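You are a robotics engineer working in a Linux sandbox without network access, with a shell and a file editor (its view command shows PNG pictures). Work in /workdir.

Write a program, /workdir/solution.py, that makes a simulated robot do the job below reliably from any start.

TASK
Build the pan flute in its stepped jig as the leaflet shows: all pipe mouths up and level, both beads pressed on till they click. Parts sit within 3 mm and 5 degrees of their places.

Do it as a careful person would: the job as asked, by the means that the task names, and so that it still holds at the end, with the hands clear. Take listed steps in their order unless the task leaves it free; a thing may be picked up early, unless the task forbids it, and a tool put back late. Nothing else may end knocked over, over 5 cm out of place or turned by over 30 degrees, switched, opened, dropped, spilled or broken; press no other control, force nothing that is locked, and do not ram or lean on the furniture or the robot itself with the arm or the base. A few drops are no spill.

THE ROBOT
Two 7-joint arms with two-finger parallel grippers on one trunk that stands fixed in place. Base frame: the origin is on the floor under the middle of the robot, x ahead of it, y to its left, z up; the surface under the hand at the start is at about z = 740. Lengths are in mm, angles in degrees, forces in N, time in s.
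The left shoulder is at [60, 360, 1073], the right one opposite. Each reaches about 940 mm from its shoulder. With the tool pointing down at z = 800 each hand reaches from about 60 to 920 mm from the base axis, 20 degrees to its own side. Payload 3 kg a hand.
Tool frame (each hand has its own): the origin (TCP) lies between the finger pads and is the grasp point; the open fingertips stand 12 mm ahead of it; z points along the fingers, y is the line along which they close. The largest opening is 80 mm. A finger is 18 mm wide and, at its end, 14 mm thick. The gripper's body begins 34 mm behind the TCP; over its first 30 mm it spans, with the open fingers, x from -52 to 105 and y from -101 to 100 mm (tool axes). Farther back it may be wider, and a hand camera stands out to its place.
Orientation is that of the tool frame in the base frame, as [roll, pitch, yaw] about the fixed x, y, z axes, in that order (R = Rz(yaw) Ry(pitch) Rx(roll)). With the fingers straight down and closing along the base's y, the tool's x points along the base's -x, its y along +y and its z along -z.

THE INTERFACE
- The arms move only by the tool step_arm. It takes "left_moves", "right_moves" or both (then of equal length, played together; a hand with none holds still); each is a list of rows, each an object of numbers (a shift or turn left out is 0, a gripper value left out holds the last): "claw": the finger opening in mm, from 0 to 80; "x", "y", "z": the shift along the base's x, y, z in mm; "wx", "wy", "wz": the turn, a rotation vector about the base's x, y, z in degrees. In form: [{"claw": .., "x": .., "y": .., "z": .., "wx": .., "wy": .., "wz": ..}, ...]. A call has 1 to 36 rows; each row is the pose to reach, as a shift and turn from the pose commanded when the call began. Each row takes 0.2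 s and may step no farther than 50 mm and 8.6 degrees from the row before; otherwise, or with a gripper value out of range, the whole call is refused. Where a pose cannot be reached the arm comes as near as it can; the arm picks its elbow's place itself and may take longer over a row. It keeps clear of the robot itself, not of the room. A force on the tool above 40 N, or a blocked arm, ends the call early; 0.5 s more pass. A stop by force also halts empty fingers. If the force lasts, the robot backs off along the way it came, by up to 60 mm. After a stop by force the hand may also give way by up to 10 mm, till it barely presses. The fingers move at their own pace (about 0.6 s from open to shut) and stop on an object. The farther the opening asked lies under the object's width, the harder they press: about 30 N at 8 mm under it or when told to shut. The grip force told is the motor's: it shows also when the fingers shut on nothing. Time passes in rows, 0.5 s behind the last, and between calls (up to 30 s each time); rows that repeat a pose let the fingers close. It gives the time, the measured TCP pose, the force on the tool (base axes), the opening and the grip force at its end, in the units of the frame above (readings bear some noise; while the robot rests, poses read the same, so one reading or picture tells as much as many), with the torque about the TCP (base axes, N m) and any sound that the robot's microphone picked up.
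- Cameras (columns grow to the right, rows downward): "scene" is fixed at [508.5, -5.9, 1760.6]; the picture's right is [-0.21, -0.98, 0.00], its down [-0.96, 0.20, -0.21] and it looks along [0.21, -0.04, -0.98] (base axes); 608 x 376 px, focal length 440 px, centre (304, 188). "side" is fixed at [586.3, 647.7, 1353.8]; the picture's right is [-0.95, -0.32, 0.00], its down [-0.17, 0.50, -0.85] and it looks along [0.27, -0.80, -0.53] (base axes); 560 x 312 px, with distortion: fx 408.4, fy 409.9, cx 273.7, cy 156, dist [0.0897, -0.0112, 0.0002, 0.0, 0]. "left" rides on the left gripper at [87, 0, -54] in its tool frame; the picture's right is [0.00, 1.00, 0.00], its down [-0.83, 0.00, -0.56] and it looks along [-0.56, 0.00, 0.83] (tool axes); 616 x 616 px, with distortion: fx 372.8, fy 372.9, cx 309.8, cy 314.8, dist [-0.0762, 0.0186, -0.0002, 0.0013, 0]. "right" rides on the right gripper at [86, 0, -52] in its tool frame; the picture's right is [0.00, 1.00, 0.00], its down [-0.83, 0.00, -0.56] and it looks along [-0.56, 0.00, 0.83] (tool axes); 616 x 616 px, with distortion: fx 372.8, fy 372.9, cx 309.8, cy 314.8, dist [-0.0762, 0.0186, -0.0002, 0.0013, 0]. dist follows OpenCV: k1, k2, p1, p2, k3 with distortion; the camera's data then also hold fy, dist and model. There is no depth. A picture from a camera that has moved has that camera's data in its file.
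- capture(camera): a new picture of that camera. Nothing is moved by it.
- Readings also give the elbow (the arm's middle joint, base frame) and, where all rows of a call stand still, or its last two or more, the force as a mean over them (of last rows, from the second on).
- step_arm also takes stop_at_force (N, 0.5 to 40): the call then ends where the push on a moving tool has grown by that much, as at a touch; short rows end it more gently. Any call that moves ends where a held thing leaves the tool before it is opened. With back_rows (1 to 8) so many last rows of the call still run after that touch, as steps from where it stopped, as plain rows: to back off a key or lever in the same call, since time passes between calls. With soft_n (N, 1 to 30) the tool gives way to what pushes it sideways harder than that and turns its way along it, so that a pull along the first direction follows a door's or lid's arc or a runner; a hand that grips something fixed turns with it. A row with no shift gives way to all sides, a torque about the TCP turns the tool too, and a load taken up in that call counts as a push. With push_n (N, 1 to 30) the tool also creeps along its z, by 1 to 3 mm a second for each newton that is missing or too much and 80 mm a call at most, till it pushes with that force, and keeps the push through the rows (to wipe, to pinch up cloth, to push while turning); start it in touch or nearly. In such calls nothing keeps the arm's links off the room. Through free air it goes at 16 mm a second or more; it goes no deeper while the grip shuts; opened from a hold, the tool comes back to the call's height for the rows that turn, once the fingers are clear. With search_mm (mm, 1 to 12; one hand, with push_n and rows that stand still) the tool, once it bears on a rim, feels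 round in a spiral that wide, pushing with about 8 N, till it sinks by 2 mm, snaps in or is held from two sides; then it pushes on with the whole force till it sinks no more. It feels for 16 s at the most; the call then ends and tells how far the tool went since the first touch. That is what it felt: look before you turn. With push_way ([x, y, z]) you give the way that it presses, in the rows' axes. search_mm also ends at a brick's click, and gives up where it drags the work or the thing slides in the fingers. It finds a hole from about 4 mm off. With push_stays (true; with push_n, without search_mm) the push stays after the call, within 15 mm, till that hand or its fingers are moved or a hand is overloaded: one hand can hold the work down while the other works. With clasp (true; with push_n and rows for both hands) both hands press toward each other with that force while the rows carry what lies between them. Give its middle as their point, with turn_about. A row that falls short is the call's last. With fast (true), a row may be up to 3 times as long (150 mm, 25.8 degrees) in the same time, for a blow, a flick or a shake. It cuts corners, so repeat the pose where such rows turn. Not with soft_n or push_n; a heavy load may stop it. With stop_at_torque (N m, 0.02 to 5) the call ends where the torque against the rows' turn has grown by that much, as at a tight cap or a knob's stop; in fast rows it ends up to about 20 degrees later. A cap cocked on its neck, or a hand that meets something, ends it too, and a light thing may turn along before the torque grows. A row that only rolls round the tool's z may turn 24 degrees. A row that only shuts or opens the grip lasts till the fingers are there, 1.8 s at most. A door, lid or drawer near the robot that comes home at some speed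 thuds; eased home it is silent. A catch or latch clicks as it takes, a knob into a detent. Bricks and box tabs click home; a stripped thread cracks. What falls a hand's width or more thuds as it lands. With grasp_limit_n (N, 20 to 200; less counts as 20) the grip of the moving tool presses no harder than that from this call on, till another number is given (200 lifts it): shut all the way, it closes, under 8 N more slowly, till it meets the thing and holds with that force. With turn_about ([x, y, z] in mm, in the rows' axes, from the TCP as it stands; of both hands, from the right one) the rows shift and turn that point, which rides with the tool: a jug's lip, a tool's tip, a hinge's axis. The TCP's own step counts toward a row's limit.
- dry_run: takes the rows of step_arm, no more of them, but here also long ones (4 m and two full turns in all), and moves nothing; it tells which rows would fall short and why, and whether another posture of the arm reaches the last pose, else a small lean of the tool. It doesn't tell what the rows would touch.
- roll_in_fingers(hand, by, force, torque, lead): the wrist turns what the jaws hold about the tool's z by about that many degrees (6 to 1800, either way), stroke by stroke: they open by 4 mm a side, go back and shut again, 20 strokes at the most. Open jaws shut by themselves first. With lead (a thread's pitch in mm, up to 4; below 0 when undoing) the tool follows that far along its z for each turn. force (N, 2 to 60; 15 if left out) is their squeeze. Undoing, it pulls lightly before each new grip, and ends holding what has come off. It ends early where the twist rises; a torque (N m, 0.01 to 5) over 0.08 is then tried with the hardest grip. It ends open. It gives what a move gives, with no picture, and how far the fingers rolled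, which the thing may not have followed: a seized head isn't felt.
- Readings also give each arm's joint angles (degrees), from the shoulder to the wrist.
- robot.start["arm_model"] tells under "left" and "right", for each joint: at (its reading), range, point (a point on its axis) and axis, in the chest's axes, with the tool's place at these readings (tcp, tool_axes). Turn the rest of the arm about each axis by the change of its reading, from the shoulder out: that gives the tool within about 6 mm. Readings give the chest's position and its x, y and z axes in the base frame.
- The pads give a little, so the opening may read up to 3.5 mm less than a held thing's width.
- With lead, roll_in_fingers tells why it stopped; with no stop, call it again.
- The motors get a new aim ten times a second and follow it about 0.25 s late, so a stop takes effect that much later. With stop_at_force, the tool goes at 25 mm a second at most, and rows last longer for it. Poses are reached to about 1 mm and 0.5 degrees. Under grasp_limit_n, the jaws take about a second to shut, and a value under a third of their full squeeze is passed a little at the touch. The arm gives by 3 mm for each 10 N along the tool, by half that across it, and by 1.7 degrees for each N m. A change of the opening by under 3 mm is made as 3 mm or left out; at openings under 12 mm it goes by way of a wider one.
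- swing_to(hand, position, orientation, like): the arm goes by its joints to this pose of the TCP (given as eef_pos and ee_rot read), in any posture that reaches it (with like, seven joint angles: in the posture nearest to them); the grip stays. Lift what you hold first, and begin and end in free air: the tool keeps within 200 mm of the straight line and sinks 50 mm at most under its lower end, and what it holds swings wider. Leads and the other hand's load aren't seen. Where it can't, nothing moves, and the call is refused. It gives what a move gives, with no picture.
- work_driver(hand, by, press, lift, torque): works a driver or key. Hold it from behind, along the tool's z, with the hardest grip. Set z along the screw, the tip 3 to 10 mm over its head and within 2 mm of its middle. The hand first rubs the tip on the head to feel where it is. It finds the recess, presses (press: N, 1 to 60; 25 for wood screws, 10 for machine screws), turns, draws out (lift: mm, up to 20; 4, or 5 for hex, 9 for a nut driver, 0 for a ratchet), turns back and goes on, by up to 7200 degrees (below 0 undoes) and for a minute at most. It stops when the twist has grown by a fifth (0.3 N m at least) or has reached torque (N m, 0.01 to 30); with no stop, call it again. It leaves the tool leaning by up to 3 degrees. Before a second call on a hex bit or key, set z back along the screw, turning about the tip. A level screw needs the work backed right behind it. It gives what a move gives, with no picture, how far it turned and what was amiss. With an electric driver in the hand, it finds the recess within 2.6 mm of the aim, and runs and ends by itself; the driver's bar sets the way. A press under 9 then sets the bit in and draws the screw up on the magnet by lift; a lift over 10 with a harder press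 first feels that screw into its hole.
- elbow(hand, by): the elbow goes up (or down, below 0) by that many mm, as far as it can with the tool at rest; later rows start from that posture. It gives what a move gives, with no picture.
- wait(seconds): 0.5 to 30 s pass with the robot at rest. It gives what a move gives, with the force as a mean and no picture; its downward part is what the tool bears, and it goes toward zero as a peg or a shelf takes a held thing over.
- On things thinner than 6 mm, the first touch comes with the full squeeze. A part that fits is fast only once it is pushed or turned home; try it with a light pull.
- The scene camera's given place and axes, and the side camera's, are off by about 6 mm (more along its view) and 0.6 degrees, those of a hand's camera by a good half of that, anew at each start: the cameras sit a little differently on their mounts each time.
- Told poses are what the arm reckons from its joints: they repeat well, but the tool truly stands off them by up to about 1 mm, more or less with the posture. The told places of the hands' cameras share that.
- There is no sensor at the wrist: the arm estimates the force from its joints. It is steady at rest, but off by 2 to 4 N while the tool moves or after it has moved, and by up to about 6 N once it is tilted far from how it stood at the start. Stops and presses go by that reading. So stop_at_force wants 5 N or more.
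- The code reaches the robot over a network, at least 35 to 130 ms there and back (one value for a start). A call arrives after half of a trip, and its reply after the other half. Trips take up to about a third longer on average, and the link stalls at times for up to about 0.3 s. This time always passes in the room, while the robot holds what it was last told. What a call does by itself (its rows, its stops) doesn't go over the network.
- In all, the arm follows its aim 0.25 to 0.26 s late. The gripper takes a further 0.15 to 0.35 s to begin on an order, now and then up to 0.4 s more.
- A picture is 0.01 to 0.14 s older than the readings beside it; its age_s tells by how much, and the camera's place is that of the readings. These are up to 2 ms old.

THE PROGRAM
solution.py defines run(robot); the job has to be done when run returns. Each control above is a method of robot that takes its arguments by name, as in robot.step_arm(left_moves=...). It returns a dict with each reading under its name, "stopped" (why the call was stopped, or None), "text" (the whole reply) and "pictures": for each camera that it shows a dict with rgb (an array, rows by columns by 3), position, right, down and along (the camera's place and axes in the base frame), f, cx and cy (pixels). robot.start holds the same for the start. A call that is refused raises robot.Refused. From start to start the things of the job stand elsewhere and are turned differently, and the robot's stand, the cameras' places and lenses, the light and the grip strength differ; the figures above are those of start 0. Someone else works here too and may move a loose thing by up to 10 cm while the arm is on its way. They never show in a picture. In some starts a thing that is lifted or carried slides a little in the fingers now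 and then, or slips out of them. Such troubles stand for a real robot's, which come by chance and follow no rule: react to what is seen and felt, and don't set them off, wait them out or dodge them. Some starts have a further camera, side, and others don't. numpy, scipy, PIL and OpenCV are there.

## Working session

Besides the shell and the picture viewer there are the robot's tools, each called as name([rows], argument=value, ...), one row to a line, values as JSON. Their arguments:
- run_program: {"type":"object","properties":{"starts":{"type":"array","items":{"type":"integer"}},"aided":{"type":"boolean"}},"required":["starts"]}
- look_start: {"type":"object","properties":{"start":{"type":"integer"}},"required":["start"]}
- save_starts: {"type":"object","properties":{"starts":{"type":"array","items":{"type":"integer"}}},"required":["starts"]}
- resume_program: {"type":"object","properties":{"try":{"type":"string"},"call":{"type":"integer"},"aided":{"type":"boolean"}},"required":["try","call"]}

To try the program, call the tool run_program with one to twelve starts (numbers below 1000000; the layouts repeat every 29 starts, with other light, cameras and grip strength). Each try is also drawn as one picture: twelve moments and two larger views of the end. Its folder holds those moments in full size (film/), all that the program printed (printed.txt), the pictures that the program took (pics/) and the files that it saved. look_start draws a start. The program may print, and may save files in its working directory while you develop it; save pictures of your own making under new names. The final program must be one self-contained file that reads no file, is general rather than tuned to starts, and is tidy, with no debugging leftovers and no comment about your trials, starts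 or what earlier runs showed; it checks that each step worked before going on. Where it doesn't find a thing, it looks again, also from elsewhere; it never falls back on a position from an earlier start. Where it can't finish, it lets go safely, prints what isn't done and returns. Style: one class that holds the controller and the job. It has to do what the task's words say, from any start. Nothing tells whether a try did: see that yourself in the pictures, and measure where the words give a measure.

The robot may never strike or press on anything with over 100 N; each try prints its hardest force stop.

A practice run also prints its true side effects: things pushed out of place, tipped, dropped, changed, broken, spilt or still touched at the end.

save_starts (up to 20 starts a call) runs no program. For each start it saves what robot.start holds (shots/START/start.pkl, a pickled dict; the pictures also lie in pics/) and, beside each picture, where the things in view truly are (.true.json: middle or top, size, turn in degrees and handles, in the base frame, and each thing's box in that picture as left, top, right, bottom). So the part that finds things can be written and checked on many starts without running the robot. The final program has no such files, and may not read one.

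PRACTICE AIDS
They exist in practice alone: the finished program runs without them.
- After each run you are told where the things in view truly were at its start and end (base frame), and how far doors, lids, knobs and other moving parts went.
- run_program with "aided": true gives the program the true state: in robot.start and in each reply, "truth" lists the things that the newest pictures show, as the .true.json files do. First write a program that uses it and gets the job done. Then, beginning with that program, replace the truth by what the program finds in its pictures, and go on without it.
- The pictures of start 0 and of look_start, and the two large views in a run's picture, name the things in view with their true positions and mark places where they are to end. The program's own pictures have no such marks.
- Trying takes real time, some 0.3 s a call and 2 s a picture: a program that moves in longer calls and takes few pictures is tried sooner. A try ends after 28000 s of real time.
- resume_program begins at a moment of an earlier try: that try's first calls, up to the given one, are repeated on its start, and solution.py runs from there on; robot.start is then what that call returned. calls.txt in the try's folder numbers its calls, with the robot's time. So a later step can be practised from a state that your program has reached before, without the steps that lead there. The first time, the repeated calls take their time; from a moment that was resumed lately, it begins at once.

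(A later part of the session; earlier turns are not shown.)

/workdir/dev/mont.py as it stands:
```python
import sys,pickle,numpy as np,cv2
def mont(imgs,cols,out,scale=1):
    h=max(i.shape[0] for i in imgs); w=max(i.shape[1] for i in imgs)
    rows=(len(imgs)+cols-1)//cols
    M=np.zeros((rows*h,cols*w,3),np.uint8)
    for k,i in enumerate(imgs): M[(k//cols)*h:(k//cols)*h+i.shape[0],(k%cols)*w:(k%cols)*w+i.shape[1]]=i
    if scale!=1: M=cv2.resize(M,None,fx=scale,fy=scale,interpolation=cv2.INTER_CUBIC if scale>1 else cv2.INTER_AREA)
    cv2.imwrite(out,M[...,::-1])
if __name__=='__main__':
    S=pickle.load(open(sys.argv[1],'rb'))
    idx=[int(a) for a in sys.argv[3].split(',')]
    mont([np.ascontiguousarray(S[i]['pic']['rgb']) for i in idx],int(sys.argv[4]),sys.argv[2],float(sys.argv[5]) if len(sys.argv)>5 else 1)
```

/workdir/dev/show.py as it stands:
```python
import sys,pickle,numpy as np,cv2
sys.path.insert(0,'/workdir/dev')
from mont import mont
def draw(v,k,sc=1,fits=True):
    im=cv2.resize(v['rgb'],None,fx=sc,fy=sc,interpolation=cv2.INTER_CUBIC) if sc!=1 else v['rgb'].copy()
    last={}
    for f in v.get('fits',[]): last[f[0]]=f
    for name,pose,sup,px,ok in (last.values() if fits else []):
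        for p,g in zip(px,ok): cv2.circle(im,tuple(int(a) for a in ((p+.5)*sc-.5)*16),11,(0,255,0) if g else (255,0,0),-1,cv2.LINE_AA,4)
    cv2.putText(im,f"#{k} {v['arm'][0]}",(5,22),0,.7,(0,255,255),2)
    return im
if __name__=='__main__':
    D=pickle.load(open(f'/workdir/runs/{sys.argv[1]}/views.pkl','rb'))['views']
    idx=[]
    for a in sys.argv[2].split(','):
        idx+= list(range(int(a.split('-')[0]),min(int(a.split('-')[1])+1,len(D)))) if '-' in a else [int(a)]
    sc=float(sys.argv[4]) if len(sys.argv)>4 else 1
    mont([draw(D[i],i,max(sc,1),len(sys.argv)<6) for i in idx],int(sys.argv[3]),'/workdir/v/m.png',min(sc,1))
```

run_program(starts=[520,523,527,533,538,546])

```text
start 520: the program ran to its end; ended at 921 s after 405 calls; force stops 0; side effects: flute bead0 is still touched; picture: runs/036_start520/film.png
truly, at the start (base frame, mm): pegged flute bar middle [591.0, -210.0, 767.0], turned 103.0 degrees; upper flute bar middle [672.0, -406.0, 747.0], turned -21.0 degrees; flute pipe middle [785.0, -2.0, 812.0], turned -90.0 degrees; flute pipe middle [635.0, -2.0, 805.0], turned -90.0 degrees; flute pipe middle [760.0, 42.0, 798.0], turned -90.0 degrees; flute pipe middle [660.0, 42.0, 795.0], turned -90.0 degrees; flute pipe middle [735.0, -2.0, 790.0], turned -90.0 degrees; flute pipe middle [685.0, -2.0, 785.0], turned -90.0 degrees; flute pipe middle [710.0, 42.0, 780.0], turned -90.0 degrees; locking bead middle [851.0, -159.0, 749.0], turned 80.0 degrees; locking bead middle [617.0, -64.0, 749.0], turned 12.0 degrees; teal gift box left front ear middle [613.0, 236.0, 741.0], turned to -0.0 degrees (shut 90.0, open 0.0); teal gift box inner wall middle [715.0, 178.0, 741.0], turned to -0.0 degrees (shut 90.0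, open 0.0); teal gift box wall top middle [715.0, 207.0, 741.0], turned to -0.0 degrees (shut 90.0, open 0.0); teal gift box front wall middle [715.0, 236.0, 741.0], turned to -0.0 degrees (shut 90.0, open 0.0); teal gift box left side middle [613.0, 333.0, 741.0], turned to -0.0 degrees (shut 90.0, open 0.0)
truly, at the end (base frame, mm): pegged flute bar middle [766.0, -185.0, 859.0], turned 90.0 degrees; upper flute bar middle [766.0, -185.0, 869.0], turned 90.0 degrees; flute pipe middle [765.0, -122.0, 828.0], turned -41.0 degrees; flute pipe middle [765.0, -143.0, 835.0], turned -89.0 degrees; flute pipe middle [765.0, -164.0, 842.0], turned -39.0 degrees; flute pipe middle [765.0, -184.0, 845.0], turned -89.0 degrees; flute pipe middle [765.0, -205.0, 850.0], turned -88.0 degrees; flute pipe middle [765.0, -227.0, 855.0], turned -89.0 degrees; flute pipe middle [765.0, -248.0, 860.0], turned -89.0 degrees; locking bead middle [90.0, 71.0, 149.0], turned -167.0 degrees; locking bead middle [766.0, -95.0, 885.0], turned 2.0 degrees
truly, parts that move: teal gift box left front ear turns from 90 (shut) to 0 (open) degrees: -0 at the start, -0 to -0 on the way, -0 at the end; teal gift box inner wall turns from 90 (shut) to 0 (open) degrees: -0 at the start, -0 to -0 on the way, -0 at the end; teal gift box wall top turns from 90 (shut) to 0 (open) degrees: -0 at the start, -0 to -0 on the way, -0 at the end; teal gift box front wall turns from 90 (shut) to 0 (open) degrees: -0 at the start, -0 to -0 on the way, -0 at the end; teal gift box left side turns from 90 (shut) to 0 (open) degrees: -0 at the start, -0 to -0 on the way, -0 at the end; teal gift box right front ear turns from 90 (shut) to 0 (open) degrees: -0 at the start, -0 to -0 on the way, -0 at the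 end
TROUBLE t=59 n=22 second bead : the second bead slipped out of the fingers
TROUBLE t=180 n=102 green pipe : the green pipe slipped out of the fingers
seek t=182..204 green pipe
TROUBLE t=243 n=138 teal pipe : the teal pipe slipped out of the fingers
seek t=243..266 teal pipe
DROPPED first bead at [617. -65. 767.] t 387.6
TROUBLE t=393 n=228 first bead : the first bead slipped out of the fingers
seek t=394..415 first bead
TROUBLE t=488 n=275 second bead : the second bead is nowhere to be seen
TROUBLE t=549 n=294 second bead : the second bead is nowhere to be seen
TROUBLE t=606 n=312 second bead : the second bead is nowhere to be seen
TROUBLE t=667 n=331 second bead : the second bead is nowhere to be seen
TROUBLE t=726 n=349 second bead : the second bead is nowhere to be seen
TROUBLE t=787 n=367 second bead : the second bead is nowhere to be seen
TROUBLE t=857 n=386 second bead : the second bead is nowhere to be seen
TROUBLE t=909 n=404 second bead : the second bead is nowhere to be seen
Not in place: second bead (the second bead is nowhere to be seen).
real 1363 clock 921.2 clicks 1 leaflets 2

start 523: the program ran to its end; ended at 1055 s after 436 calls; force stops 0; side effects: none; picture: runs/036_start523/film.png
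truly, at the start (base frame, mm): pegged flute bar middle [672.0, -205.0, 767.0], turned 0.0 degrees; upper flute bar middle [770.0, -269.0, 747.0], turned -177.0 degrees; flute pipe middle [785.0, 148.0, 812.0], turned -90.0 degrees; flute pipe middle [635.0, 148.0, 805.0], turned -90.0 degrees; flute pipe middle [760.0, 192.0, 798.0], turned -90.0 degrees; flute pipe middle [660.0, 192.0, 795.0], turned -90.0 degrees; flute pipe middle [735.0, 148.0, 790.0], turned -90.0 degrees; flute pipe middle [685.0, 148.0, 785.0], turned -90.0 degrees; flute pipe middle [710.0, 192.0, 780.0], turned -90.0 degrees; locking bead middle [671.0, -92.0, 749.0], turned 146.0 degrees; locking bead middle [624.0, -51.0, 749.0], turned 125.0 degrees; teal gift box left front ear middle [613.0, 386.0, 741.0], turned to -0.0 degrees (shut 90.0, open 0.0); teal gift box inner wall middle [715.0, 328.0, 741.0], turned to -0.0 degrees (shut 90.0, open 0.0); teal gift box wall top middle [715.0, 357.0, 741.0], turned to -0.0 degrees (shut 90.0, open 0.0)
truly, at the end (base frame, mm): pegged flute bar middle [766.0, -36.0, 859.0], turned -90.0 degrees; upper flute bar middle [766.0, -36.0, 869.0], turned -90.0 degrees; flute pipe middle [766.0, 28.0, 827.0], turned -91.0 degrees; flute pipe middle [765.0, 7.0, 835.0], turned -119.0 degrees; flute pipe middle [766.0, -14.0, 842.0], turned -120.0 degrees; flute pipe middle [765.0, -35.0, 845.0], turned -139.0 degrees; flute pipe middle [765.0, -56.0, 850.0], turned -80.0 degrees; flute pipe middle [765.0, -78.0, 855.0], turned -19.0 degrees; flute pipe middle [765.0, -98.0, 860.0], turned -31.0 degrees; locking bead middle [733.0, -101.0, 761.0], turned 167.0 degrees; locking bead middle [766.0, 54.0, 885.0], turned 134.0 degrees
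truly, parts that move: teal gift box left front ear turns from 90 (shut) to 0 (open) degrees: -0 at the start, -0 to -0 on the way, -0 at the end; teal gift box inner wall turns from 90 (shut) to 0 (open) degrees: -0 at the start, -0 to -0 on the way, -0 at the end; teal gift box wall top turns from 90 (shut) to 0 (open) degrees: -0 at the start, -0 to -0 on the way, -0 at the end; teal gift box front wall turns from 90 (shut) to 0 (open) degrees: -0 at the start, -0 to -0 on the way, -0 at the end; teal gift box right front ear turns from 90 (shut) to 0 (open) degrees: -0 at the start, -0 to -0 on the way, -0 at the end
DROPPED green pipe at [660. 191. 850.] t 188.8
TROUBLE t=204 n=115 green pipe : the green pipe slid to the very fingertips
DROPPED teal pipe at [735. 148. 850.] t 244.9
TROUBLE t=249 n=144 teal pipe : the teal pipe slipped out of the fingers
seek t=251..314 teal pipe
DROPPED second bead at [ 730. -104.  962.] t 498.2
TROUBLE t=504 n=269 second bead : the second bead slipped out of the fingers
TROUBLE t=559 n=288 second bead : the second bead is nowhere to be seen
TROUBLE t=656 n=319 second bead : the second bead is nowhere to be seen
TROUBLE t=751 n=348 second bead : the second bead is nowhere to be seen
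TROUBLE t=811 n=366 second bead : the second bead is nowhere to be seen
TROUBLE t=880 n=389 second bead : the second bead is nowhere to be seen
TROUBLE t=946 n=407 second bead : the second bead is nowhere to be seen
TROUBLE t=1045 n=435 second bead : the second bead is nowhere to be seen
Not in place: second bead (the second bead is nowhere to be seen).
real 1206 clock 1055.2 clicks 1 leaflets 2

start 527: the program ran to its end; ended at 798 s after 436 calls; force stops 0; side effects: none; picture: runs/036_start527/film.png
truly, at the start (base frame, mm): pegged flute bar middle [493.0, 50.0, 767.0], turned 167.0 degrees; upper flute bar middle [312.0, 43.0, 747.0], turned -107.0 degrees; flute pipe middle [698.0, -85.0, 812.0], turned -180.0 degrees; flute pipe middle [698.0, 65.0, 805.0], turned 180.0 degrees; flute pipe middle [742.0, -60.0, 798.0], turned 180.0 degrees; flute pipe middle [742.0, 40.0, 795.0], turned 180.0 degrees; flute pipe middle [698.0, -35.0, 790.0], turned 180.0 degrees; flute pipe middle [698.0, 15.0, 785.0], turned 180.0 degrees; flute pipe middle [742.0, -10.0, 780.0], turned 180.0 degrees; locking bead middle [496.0, 127.0, 749.0], turned 31.0 degrees; locking bead middle [368.0, -122.0, 749.0], turned -169.0 degrees; leaflet middle [612.0, -357.0, 873.0], turned 175.0 degrees
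truly, at the end (base frame, mm): pegged flute bar middle [516.0, -64.0, 859.0], turned -180.0 degrees; upper flute bar middle [516.0, -64.0, 869.0], turned -180.0 degrees; flute pipe middle [578.0, -64.0, 828.0], turned 131.0 degrees; flute pipe middle [558.0, -64.0, 835.0], turned 111.0 degrees; flute pipe middle [537.0, -65.0, 842.0], turned 112.0 degrees; flute pipe middle [516.0, -64.0, 845.0], turned 110.0 degrees; flute pipe middle [495.0, -65.0, 850.0], turned 120.0 degrees; flute pipe middle [473.0, -65.0, 855.0], turned 111.0 degrees; flute pipe middle [453.0, -65.0, 859.0], turned 120.0 degrees; locking bead middle [606.0, -64.0, 885.0], turned -39.0 degrees; locking bead middle [426.0, -64.0, 885.0], turned 17.0 degrees
truly, parts that move: teal gift box inner wall turns from 90 (shut) to 0 (open) degrees: -0 at the start, -0 to -0 on the way, -0 at the end; teal gift box right front ear turns from 90 (shut) to 0 (open) degrees: -0 at the start, -0 to -0 on the way, -0 at the end; teal gift box wall top turns from 90 (shut) to 0 (open) degrees: -0 at the start, -0 to -0 on the way, -0 at the end; teal gift box front wall turns from 90 (shut) to 0 (open) degrees: -0 at the start, -0 to -0 on the way, -0 at the end; teal gift box left front ear turns from 90 (shut) to 0 (open) degrees: -0 at the start, -0 to -0 on the way, -0 at the end
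move_aside t=26..66 pegged bar
DROPPED red pipe at [ 588.  -96. 1014.] t 107.0
TROUBLE t=112 n=58 red pipe : the red pipe slipped out of the fingers
seek t=112..134 red pipe
DROPPED yellow pipe at [ 701.  -61. 1053.] t 202.8
TROUBLE t=210 n=114 yellow pipe : the yellow pipe slipped out of the fingers
seek t=210..230 yellow pipe
TROUBLE t=241 n=129 yellow pipe : the yellow pipe slipped out of the fingers
seek t=243..265 yellow pipe
TROUBLE t=276 n=145 yellow pipe : the yellow pipe slipped out of the fingers
seek t=278..301 yellow pipe
TROUBLE t=396 n=215 blue pipe : the blue pipe slipped out of the fingers
seek t=398..465 blue pipe
DROPPED first bead at [ 433. -128.  922.] t 566.8
TROUBLE t=573 n=299 first bead : the first bead slipped out of the fingers
seek t=574..598 first bead
seek t=684..705 first bead
rake t=598..741 right first bead
The pan flute is built.
real 917 clock 798.3 clicks 2 leaflets 2

start 533: the program ran to its end; ended at 572 s after 294 calls; force stops 0; side effects: none; picture: runs/036_start533/film.png
truly, at the start (base frame, mm): pegged flute bar middle [721.0, -206.0, 767.0], turned 175.0 degrees; upper flute bar middle [705.0, -298.0, 747.0], turned -7.0 degrees; flute pipe middle [835.0, 148.0, 812.0], turned -90.0 degrees; flute pipe middle [685.0, 148.0, 805.0], turned -90.0 degrees; flute pipe middle [810.0, 192.0, 798.0], turned -90.0 degrees; flute pipe middle [710.0, 192.0, 795.0], turned -90.0 degrees; flute pipe middle [785.0, 148.0, 790.0], turned -90.0 degrees; flute pipe middle [735.0, 148.0, 785.0], turned -90.0 degrees; flute pipe middle [760.0, 192.0, 780.0], turned -90.0 degrees; locking bead middle [676.0, 82.0, 749.0], turned 120.0 degrees; locking bead middle [720.0, -94.0, 749.0], turned 55.0 degrees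; teal gift box left front ear middle [663.0, 386.0, 741.0], turned to -0.0 degrees (shut 90.0, open 0.0); teal gift box left side middle [663.0, 483.0, 741.0], turned to -0.0 degrees (shut 90.0, open 0.0); teal gift box inner wall middle [765.0, 328.0, 741.0], turned to -0.0 degrees (shut 90.0, open 0.0); teal gift box wall top middle [765.0, 357.0, 741.0], turned to -0.0 degrees (shut 90.0, open 0.0); teal gift box front wall middle [765.0, 386.0, 741.0], turned to -0.0 degrees (shut 90.0, open 0.0)
truly, at the end (base frame, mm): pegged flute bar middle [815.0, -35.0, 859.0], turned -90.0 degrees; upper flute bar middle [816.0, -36.0, 869.0], turned -90.0 degrees; flute pipe middle [816.0, 28.0, 828.0], turned -111.0 degrees; flute pipe middle [815.0, 6.0, 835.0], turned -90.0 degrees; flute pipe middle [815.0, -14.0, 842.0], turned -129.0 degrees; flute pipe middle [815.0, -35.0, 845.0], turned -52.0 degrees; flute pipe middle [816.0, -56.0, 850.0], turned -131.0 degrees; flute pipe middle [815.0, -77.0, 855.0], turned -31.0 degrees; flute pipe middle [815.0, -98.0, 860.0], turned 152.0 degrees; locking bead middle [815.0, 55.0, 885.0], turned 55.0 degrees; locking bead middle [815.0, -125.0, 885.0], turned 94.0 degrees
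truly, parts that move: teal gift box left front ear turns from 90 (shut) to 0 (open) degrees: -0 at the start, -0 to -0 on the way, -0 at the end; teal gift box left side turns from 90 (shut) to 0 (open) degrees: -0 at the start, -0 to -0 on the way, -0 at the end; teal gift box inner wall turns from 90 (shut) to 0 (open) degrees: -0 at the start, -0 to -0 on the way, -0 at the end; teal gift box wall top turns from 90 (shut) to 0 (open) degrees: -0 at the start, -0 to -0 on the way, -0 at the end; teal gift box front wall turns from 90 (shut) to 0 (open) degrees: -0 at the start, -0 to -0 on the way, -0 at the end; teal gift box right front ear turns from 90 (shut) to 0 (open) degrees: -0 at the start, -0 to -0 on the way, -0 at the end
DROPPED pegged bar at [ 721. -207.  789.] t 52.1
TROUBLE t=56 n=24 pegged bar : the pegged bar slipped out of the fingers
seek t=58..82 pegged bar
DROPPED teal pipe at [777. 146. 868.] t 291.7
TROUBLE t=296 n=148 teal pipe : the teal pipe slipped out of the fingers
seek t=297..315 teal pipe
DROPPED purple pipe at [795. -41. 988.] t 418.3
TROUBLE t=426 n=207 purple pipe : the purple pipe slipped out of the fingers
seek t=428..449 purple pipe
The pan flute is built.
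real 692 clock 571.7 clicks 2 leaflets 2

start 538: the program ran to its end; ended at 491 s after 291 calls; force stops 0; side effects: none; picture: runs/036_start538/film.png
truly, at the start (base frame, mm): pegged flute bar middle [552.0, -92.0, 767.0], turned 95.0 degrees; upper flute bar middle [832.0, -342.0, 747.0], turned -153.0 degrees; flute pipe middle [785.0, 48.0, 812.0], turned -90.0 degrees; flute pipe middle [635.0, 48.0, 805.0], turned -90.0 degrees; flute pipe middle [760.0, 92.0, 798.0], turned -90.0 degrees; flute pipe middle [660.0, 92.0, 795.0], turned -90.0 degrees; flute pipe middle [735.0, 48.0, 790.0], turned -90.0 degrees; flute pipe middle [685.0, 48.0, 785.0], turned -90.0 degrees; flute pipe middle [710.0, 92.0, 780.0], turned -90.0 degrees; locking bead middle [721.0, 157.0, 749.0], turned -143.0 degrees; locking bead middle [651.0, -20.0, 749.0], turned -14.0 degrees; teal gift box left front ear middle [613.0, 286.0, 741.0], turned to -0.0 degrees (shut 90.0, open 0.0); teal gift box inner wall middle [715.0, 228.0, 741.0], turned to -0.0 degrees (shut 90.0, open 0.0); teal gift box wall top middle [715.0, 257.0, 741.0], turned to -0.0 degrees (shut 90.0, open 0.0); teal gift box front wall middle [715.0, 286.0, 741.0], turned to -0.0 degrees (shut 90.0, open 0.0); teal gift box left side middle [613.0, 383.0, 741.0], turned to -0.0 degrees (shut 90.0, open 0.0)
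truly, at the end (base frame, mm): pegged flute bar middle [765.0, -135.0, 859.0], turned 90.0 degrees; upper flute bar middle [765.0, -135.0, 869.0], turned -90.0 degrees; flute pipe middle [765.0, -72.0, 828.0], turned -73.0 degrees; flute pipe middle [765.0, -93.0, 835.0], turned -89.0 degrees; flute pipe middle [765.0, -114.0, 842.0], turned -40.0 degrees; flute pipe middle [765.0, -135.0, 845.0], turned -89.0 degrees; flute pipe middle [765.0, -156.0, 850.0], turned 11.0 degrees; flute pipe middle [765.0, -177.0, 855.0], turned -89.0 degrees; flute pipe middle [765.0, -198.0, 860.0], turned -71.0 degrees; locking bead middle [764.0, -45.0, 885.0], turned -109.0 degrees; locking bead middle [765.0, -225.0, 885.0], turned -74.0 degrees
truly, parts that move: teal gift box left front ear turns from 90 (shut) to 0 (open) degrees: -0 at the start, -0 to -0 on the way, -0 at the end; teal gift box inner wall turns from 90 (shut) to 0 (open) degrees: -0 at the start, -0 to -0 on the way, -0 at the end; teal gift box wall top turns from 90 (shut) to 0 (open) degrees: -0 at the start, -0 to -0 on the way, -0 at the end; teal gift box front wall turns from 90 (shut) to 0 (open) degrees: -0 at the start, -0 to -0 on the way, -0 at the end; teal gift box left side turns from 90 (shut) to 0 (open) degrees: -0 at the start, -0 to -0 on the way, -0 at the end; teal gift box right front ear turns from 90 (shut) to 0 (open) degrees: -0 at the start, -0 to -0 on the way, -0 at the end
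DROPPED red pipe at [ 798.  -72. 1007.] t 75.6
TROUBLE t=80 n=43 red pipe : the red pipe slipped out of the fingers
seek t=80..103 red pipe
DROPPED green pipe at [660.  92. 873.] t 209.7
TROUBLE t=214 n=123 green pipe : the green pipe slipped out of the fingers
seek t=216..238 green pipe
DROPPED upper bar at [ 733. -156.  945.] t 362.1
TROUBLE t=367 n=216 upper bar : the upper bar slipped out of the fingers
seek t=368..391 upper bar
The pan flute is built.
real 601 clock 490.9 clicks 2 leaflets 2

start 546: the program ran to its end; ended at 1117 s after 405 calls; force stops 0; side effects: none; picture: runs/036_start546/film.png
truly, at the start (base frame, mm): pegged flute bar middle [649.0, -177.0, 767.0], turned -110.0 degrees; upper flute bar middle [693.0, -351.0, 747.0], turned 1.0 degrees; flute pipe middle [785.0, 98.0, 812.0], turned -90.0 degrees; flute pipe middle [635.0, 98.0, 805.0], turned -90.0 degrees; flute pipe middle [760.0, 142.0, 798.0], turned -90.0 degrees; flute pipe middle [660.0, 142.0, 795.0], turned -90.0 degrees; flute pipe middle [735.0, 98.0, 790.0], turned -90.0 degrees; flute pipe middle [685.0, 98.0, 785.0], turned -90.0 degrees; flute pipe middle [710.0, 142.0, 780.0], turned -90.0 degrees; locking bead middle [567.0, 122.0, 749.0], turned 124.0 degrees; locking bead middle [674.0, -31.0, 749.0], turned -91.0 degrees; teal gift box left front ear middle [613.0, 336.0, 741.0], turned to -0.0 degrees (shut 90.0, open 0.0); teal gift box inner wall middle [715.0, 278.0, 741.0], turned to -0.0 degrees (shut 90.0, open 0.0); teal gift box wall top middle [715.0, 307.0, 741.0], turned to -0.0 degrees (shut 90.0, open 0.0); teal gift box front wall middle [715.0, 336.0, 741.0], turned to -0.0 degrees (shut 90.0, open 0.0); teal gift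 box left side middle [613.0, 433.0, 741.0], turned to -0.0 degrees (shut 90.0, open 0.0)
truly, at the end (base frame, mm): pegged flute bar middle [765.0, -85.0, 859.0], turned -90.0 degrees; upper flute bar middle [727.0, -185.0, 830.0], turned 55.0 degrees; flute pipe middle [766.0, -22.0, 827.0], turned -55.0 degrees; flute pipe middle [765.0, -43.0, 835.0], turned -101.0 degrees; flute pipe middle [765.0, -64.0, 842.0], turned 135.0 degrees; flute pipe middle [765.0, -85.0, 845.0], turned -101.0 degrees; flute pipe middle [765.0, -106.0, 850.0], turned 0.0 degrees; flute pipe middle [765.0, -126.0, 855.0], turned 100.0 degrees; flute pipe middle [768.0, -145.0, 860.0], turned -56.0 degrees; locking bead middle [567.0, 122.0, 749.0], turned 124.0 degrees; locking bead middle [674.0, -31.0, 749.0], turned -91.0 degrees
truly, parts that move: teal gift box left front ear turns from 90 (shut) to 0 (open) degrees: -0 at the start, -0 to -0 on the way, -0 at the end; teal gift box inner wall turns from 90 (shut) to 0 (open) degrees: -0 at the start, -0 to -0 on the way, -0 at the end; teal gift box wall top turns from 90 (shut) to 0 (open) degrees: -0 at the start, -0 to -0 on the way, -0 at the end; teal gift box front wall turns from 90 (shut) to 0 (open) degrees: -0 at the start, -0 to -0 on the way, -0 at the end; teal gift box left side turns from 90 (shut) to 0 (open) degrees: -0 at the start, -0 to -0 on the way, -0 at the end; teal gift box right front ear turns from 90 (shut) to 0 (open) degrees: -0 at the start, -0 to -0 on the way, -0 at the end
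DROPPED yellow pipe at [ 749.  -26. 1035.] t 134.7
TROUBLE t=142 n=80 yellow pipe : the yellow pipe slipped out of the fingers
seek t=142..199 yellow pipe
TROUBLE t=254 n=109 yellow pipe : the yellow pipe is not where it was
TROUBLE t=294 n=118 yellow pipe : the yellow pipe is not in the fingers as it was
TROUBLE t=296 n=119 left : there is no place to set the yellow pipe down
empty_hand t=296..339 left
seek t=339..360 yellow pipe
move_aside t=360..411 yellow pipe
DROPPED blue pipe at [ 725.  -28. 1018.] t 509.4
TROUBLE t=515 n=217 blue pipe : the blue pipe slipped out of the fingers
seek t=517..541 blue pipe
DROPPED upper bar at [ 743. -186.  966.] t 619.6
TROUBLE t=626 n=275 upper bar : the upper bar slipped out of the fingers
TROUBLE t=684 n=294 upper bar : the upper bar is nowhere to be seen
TROUBLE t=753 n=313 upper bar : the upper bar is nowhere to be seen
TROUBLE t=818 n=331 upper bar : the upper bar is nowhere to be seen
TROUBLE t=887 n=350 upper bar : the upper bar is nowhere to be seen
TROUBLE t=954 n=368 upper bar : the upper bar is nowhere to be seen
TROUBLE t=1025 n=386 upper bar : the upper bar is nowhere to be seen
TROUBLE t=1099 n=404 upper bar : the upper bar is nowhere to be seen
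Not in place: upper bar, first bead, second bead (the upper bar is nowhere to be seen).
real 1408 clock 1116.8 clicks 0 leaflets 2
```

```bash
cd /workdir; awk '/free_bead second/{p=1} p' runs/036_start520/log.txt | cut -c1-230 | head -48; grep -c "look #" runs/036_start520/log.txt; python dev/show.py 036_start520 10-13 4 0.7
```

```text
[   46] CHECKPOINT 13 free_bead second bead
[   46] free_bead second bead
[   46] move_aside second bead
[   46] plan second bead 360holds [ 851.3 -159.3  740. ] 0
[   47] plan -> namespace(cost=np.float64(10.09284795535741), arm=namespace( 0.9s
[   47] free_places second bead [0. 0. 0.]
[   50] free_places -> [..] 3.1s
[   50] plan second bead 360holds [..] 40
[   51] plan -> namespace(cost=np.float64(5.3194291037393056), arm=namespace 0.6s
[   51] pick second bead namespace(cost=np.float64(5.3194291037393056), arm=namespace
[   51] park left
[   51] travel right [ 850.4 -159.5  810. ] 28
[   63]   play r n=35 claw=28  t=46.5 at [ 849.9 -159.8  809.7] err [-0.5 -0.3 -0.3  0.2  0.   0.2] F [2.5, -0.7, 1.0] gap 28.0 0.2 q [  -2   72   32   50  -37   57 -164]  
[   64]   look #5
[   64] confirm second bead #5
[   64]     fit second bead [5] sup 0.88 n 78 at [ 851.  -159.1  739.7] 0.0 d [-0.38  0.27 -0.34 -0.01 -0.06  0.01] 0.0s
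[   64] confirm -> True 0.0s
[   64]   play r n=1 claw=None  t=47.6 at [ 850.  -159.1  800.3] err [0.  0.1 0.3 0.2 0.1 0.1] F [1.9, -2.2, 1.0] gap 28.0 0.1 q [  -1   74   32   49  -37   57 -164]  
[   66]   play r n=10 claw=None {'stop_at_force': 8} t=50.2 at [ 850.  -159.   755.1] err [0.  0.2 0.5 0.2 0.1 0.1] F [1.7, 0.4, 1.0] gap 28.0 0.2 q [   1   80   31   43  -37   56 -165]  
[   67]   look #6
[   67] confirm second bead #6 [1,0.7,0.4]
[   67]     fit second bead [6] sup 0.88 n 73 at [ 851.3 -159.1  739.8] 0.1 d [ 0.35 -0.01  0.08  0.03  0.05  0.  ] 0.0s
[   67] confirm -> True 0.0s
[   69]   play r n=3 claw=0  t=52.0 at [ 850.  -159.   755.1] err [0.  0.2 0.5 0.2 0.1 0.1] F [1.8, 0.4, 1.1] gap 16.9 42.3 q [   1   80   31   43  -37   56 -165]  
[   72]   play r n=5 claw=None  t=53.6 at [ 849.9 -158.9  809.5] err [-0.1  0.3 -0.6  0.2  0.1  0.1] F [1.1, -0.8, 0.9] gap 16.9 41.6 q [  -1   72   32   50  -36   57 -164]  
[   72] inspect right namespace(rgb=array([[[ 33.,  24.,  16.],
        [ 35.,  27
[   72]   look #7
[   72]     fit second bead [7] sup 0.89 n 42 at [ 850.9 -158.6  794. ] 0.1 d [-0.24 -0.1   0.1   0.07 -0.05  0.01] 0.0s
[   73]     fit second bead [7] sup 0.89 n 42 at [ 850.6 -158.6  793.9] 0.1 d [-0.47 -0.11  0.24  0.18 -0.28  0.02] 0.0s
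[   73] set_down right [..]
[   73] travel right [584.1 119.3 795.5]
[   81]   play! r n=28 t=59.3 at [587.3 121.9 924.3] F [2.1, 0.1, 0.7] gap 0.0 {'stopped': 'stopped in row 23 (right hand): the held thing left the tool; the commanded pose is now the measured one', 'heard': 'thud, thud', 'stopped
[   81] travel RAISED the second bead slipped out of the fingers
[   81] set_down RAISED the second bead slipped out of the fingers
[   81] move_aside RAISED the second bead slipped out of the fingers
[   81] free_bead RAISED the second bead slipped out of the fingers
[   81] TROUBLE the second bead slipped out of the fingers
[   83]   play r n=5 claw=None  t=60.9 at [587.3 121.  978.9] err [ 0.  -0.9 -0.4  0.  -0.  -0.1] F [1.7, -0.7, 1.0] gap 0.0 32.8 q [   9   39   44   89  -36   58 -127]  
[   83] install [pegged bar,red pipe,orange pipe,yellow pipe,green pipe,teal pipe,blue pipe,purple pipe]
[   83] CHECKPOINT 23 advance pegged bar
[   83] fetch pegged bar
[   83] plan pegged bar 91holds [ 765.1 -185.4  831.9] 16
[   83] plan -> namespace(cost=np.float64(0.039025318929478), arm=namespace( 0.0s
[   83] pick pegged bar namespace(cost=np.float64(0.039025318929478), arm=namespace(
[   83] park left
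[   83] travel right [ 587.1 -188.8  809.2] 37
[   88]   play r n=23 claw=37  t=66.3 at [ 587.4 -188.8  809.2] err [ 0.3  0.  -0.  -0.2  0.  -0. ] F [0.7, -1.0, 1.9] gap 37.0 0.1 q [ -8  30  24 125 -24  30 -68]  
169
```

View /workdir/v/m.png

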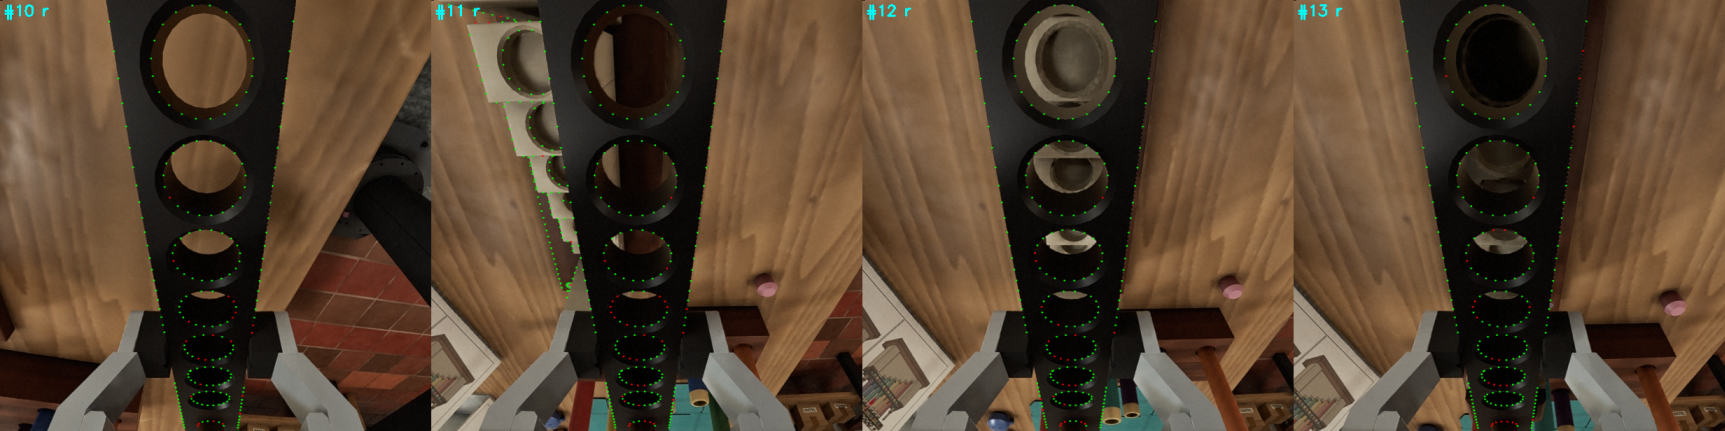

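```bash
cd /workdir; awk '/DROPPED second bead/{p=1} p' runs/036_start523/log.txt | grep -E "spot|fit|lean|CHECK|TROUBLE" | cut -c1-170 | head -50; echo; awk '/DROPPED upper/{p=1} p' runs/036_start546/log.txt | grep -E "spot|fit|lean|CHECK|TROUBLE" | cut -c1-170 | head -14
```

```text
[  593] TROUBLE the second bead slipped out of the fingers
[  594] CHECKPOINT 270 advance second bead
[  601] spot second bead [#98,#99] [ 797.4 -125.8  740. ] 240 3.0 True
[  604] spot -> False 3.1s
[  611] spot second bead [#98,#99,#100,#101] [ 797.4 -125.8  740. ] 240 3.0 True
[  615] spot -> False 4.4s
[  626] spot second bead [#100,#101,#102,#103] [764.9 -35.5 738.7] 380 3.0 True
[  637] spot -> False 10.5s
[  651] spot second bead [#103,#104,#105,#106] [764.9 -35.5 738.7] 380 3.0 True
[  662] spot -> False 11.0s
[  662] TROUBLE the second bead is nowhere to be seen
[  662] CHECKPOINT 288 advance second bead
[  673] spot second bead [#107,#108] [ 797.4 -125.8  740. ] 240 3.0 True
[  675]     fit second bead [107, 108] sup 0.73 n 79 at [ 733.8 -102.3  752.3] -0.0 d [-0. -0.  0.  0.  0. -0.] 0.0s
[  675]     lean 1
[  675] spot -> True 2.0s
[  687] spot second bead [#109,#110,#108] [ 733.8 -102.3  760.1] 24 2.0 True
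[  689] spot -> False 1.1s
[  700] spot second bead [#107,#108,#111,#112] [ 797.4 -125.8  740. ] 240 3.0 True
[  704]     fit second bead [107, 108, 111, 112] sup 0.74 n 134 at [ 733.7 -102.9  753.2] 0.0 d [ 0. -0.  0. -0.  0.  0.] 0.0s
[  704]     lean 1
[  704] spot -> True 3.1s
[  712] spot second bead [#113,#114,#112] [ 733.7 -102.7  761. ] 24 2.0 True
[  714] spot -> False 2.2s
[  721] spot second bead [#111,#112,#115,#116] [764.9 -35.5 738.7] 380 3.0 True
[  732]     fit second bead [111, 112, 115, 116] sup 0.75 n 151 at [ 732.1 -101.8  768.9] 0.0 d [ 0. -0.  0.  0.  0.  0.] 0.0s
[  732]     lean 174
[  732] spot -> True 11.0s
[  744] spot second bead [#117,#118,#116] [ 733.  -101.6  761.1] 24 2.0 True
[  744] spot -> False 0.1s
[  754] spot second bead [#116,#119,#120,#121] [764.9 -35.5 738.7] 380 3.0 True
[  766] spot -> False 12.3s
[  766] TROUBLE the second bead is nowhere to be seen
[  766] CHECKPOINT 319 advance second bead
[  778] spot second bead [#122,#123] [ 797.4 -125.8  740. ] 240 3.0 True
[  783] spot -> False 5.2s
[  797] spot second bead [#122,#123,#124,#125] [ 797.4 -125.8  740. ] 240 3.0 True
[  800]     fit second bead [122, 123, 124, 125] sup 0.70 n 134 at [ 733.8 -102.7  752.6] -0.0 d [ 0. -0. -0. -0.  0. -0.] 0.0s
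[  800]     lean 1
[  800] spot -> True 3.1s
[  812] spot second bead [#126,#127,#125] [ 733.7 -102.5  760.4] 24 2.0 True
[  816] spot -> False 3.6s
[  824] spot second bead [#124,#125,#128,#129] [764.9 -35.5 738.7] 380 3.0 True
[  833]     fit second bead [124, 125, 128, 129] sup 0.80 n 147 at [ 732.2 -102.8  769.5] -0.1 d [-0.  0. -0.  0.  0.  0.] 0.0s
[  833]     lean 171
[  833] spot -> True 9.8s
[  847] spot second bead [#130,#131,#129] [ 733.3 -102.4  761.7] 24 2.0 True
[  847] spot -> False 0.1s
[  862] spot second bead [#129,#132,#133,#134] [764.9 -35.5 738.7] 380 3.0 True
[  874] spot -> False 11.4s

[  793] TROUBLE the upper bar slipped out of the fingers
[  795] CHECKPOINT 276 advance upper bar
[  802] spot upper bar [#102,#103] [732.8 -84.9 740. ] 240 3.0 True
[  806] spot -> False 4.1s
[  816] spot upper bar [#102,#103,#104,#105] [732.8 -84.9 740. ] 240 3.0 True
[  824] spot -> False 7.5s
[  833] spot upper bar [#104,#105,#106,#107] [764.9 -84.8 739.8] 380 3.0 True
[  845] spot -> False 11.8s
[  860] spot upper bar [#107,#108,#109,#110] [764.9 -84.8 739.8] 380 3.0 True
[  874] spot -> False 13.7s
[  874] TROUBLE the upper bar is nowhere to be seen
[  874] CHECKPOINT 294 advance upper bar
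[  887] spot upper bar [#111,#112] [732.8 -84.9 740. ] 240 3.0 True
[  892] spot -> False 4.6s
```

```bash
cd /workdir && ls dev dev/src && wc -l dev/src/*.py && cat dev/build.sh && cat dev/faults.txt
```

```text
dev:
__pycache__
ba.py
build.sh
cases.pkl
ck.py
crop.py
e1.py
e10.py
e11.py
e2.py
e3.py
e4.py
e5.py
e6.py
e7.py
e8.py
e9.py
ed.py
exp_drop.py
f.sh
fall1.pkl
fall2.pkl
faults.txt
final_v1.py
flute.py
found.pkl
g506.pkl
geo.py
grasps.pkl
hand.pkl
he4.npy
hook.py
lg.sh
lie_cols.pkl
lv.py
meas.py
meas2.py
mk_grasps.py
mk_hand.py
mont.py
old
r_bar.py
r_bead.py
r_pipe.py
refit.py
resume.txt
show.py
src
summ.py
summ.txt
surveys
t1.py
t_032.py
t_534.py
t_bar.py
t_bar2.py
t_beadplan.py
t_col.py
t_dense.py
t_drop.py
t_drop1.py
t_dry.py
t_fall.py
t_fall2.py
t_fall3.py
t_foot.py
t_gap.py
t_grasp.py
t_hand.py
t_inhand.py
t_lay.py
t_leaf.py
t_leaf2.py
t_leafview.py
t_lie.py
t_mix.py
t_opt.py
t_plan.py
t_reach.py
t_search.py
t_slide.py
t_spot.py
t_sup.py
t_survey.py
t_top.py
t_x.py
tl.py
two.sh
x_drift.py
x_hand.py
xlib.py
z.py

dev/src:
00_head.py
10_geometry.py
20_shapes.py
30_edges.py
40_search.py
50_arm.py
60_parts.py
70_job.py
   76 dev/src/00_head.py
  120 dev/src/10_geometry.py
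  171 dev/src/20_shapes.py
  130 dev/src/30_edges.py
   80 dev/src/40_search.py
  226 dev/src/50_arm.py
  228 dev/src/60_parts.py
  799 dev/src/70_job.py
 1830 total
cd /workdir; cat dev/src/[0-9]*.py > dev/flute.py
cat dev/flute.py > solution.py
sed -i 's/return SimpleNamespace(slope=slope, /return SimpleNamespace(pixels=pixels, slope=slope, /' dev/flute.py
[ "$1" != final ] && cp dev/flute.py solution.py
if [ "$1" != final ]; then cat >> solution.py <<'F'


import sys; sys.path.insert(0, '/workdir/dev'); import hook
def run(robot):
    hook.install(globals())(robot)
F
fi
python -c "import ast;ast.parse(open('/workdir/solution.py').read())"
```

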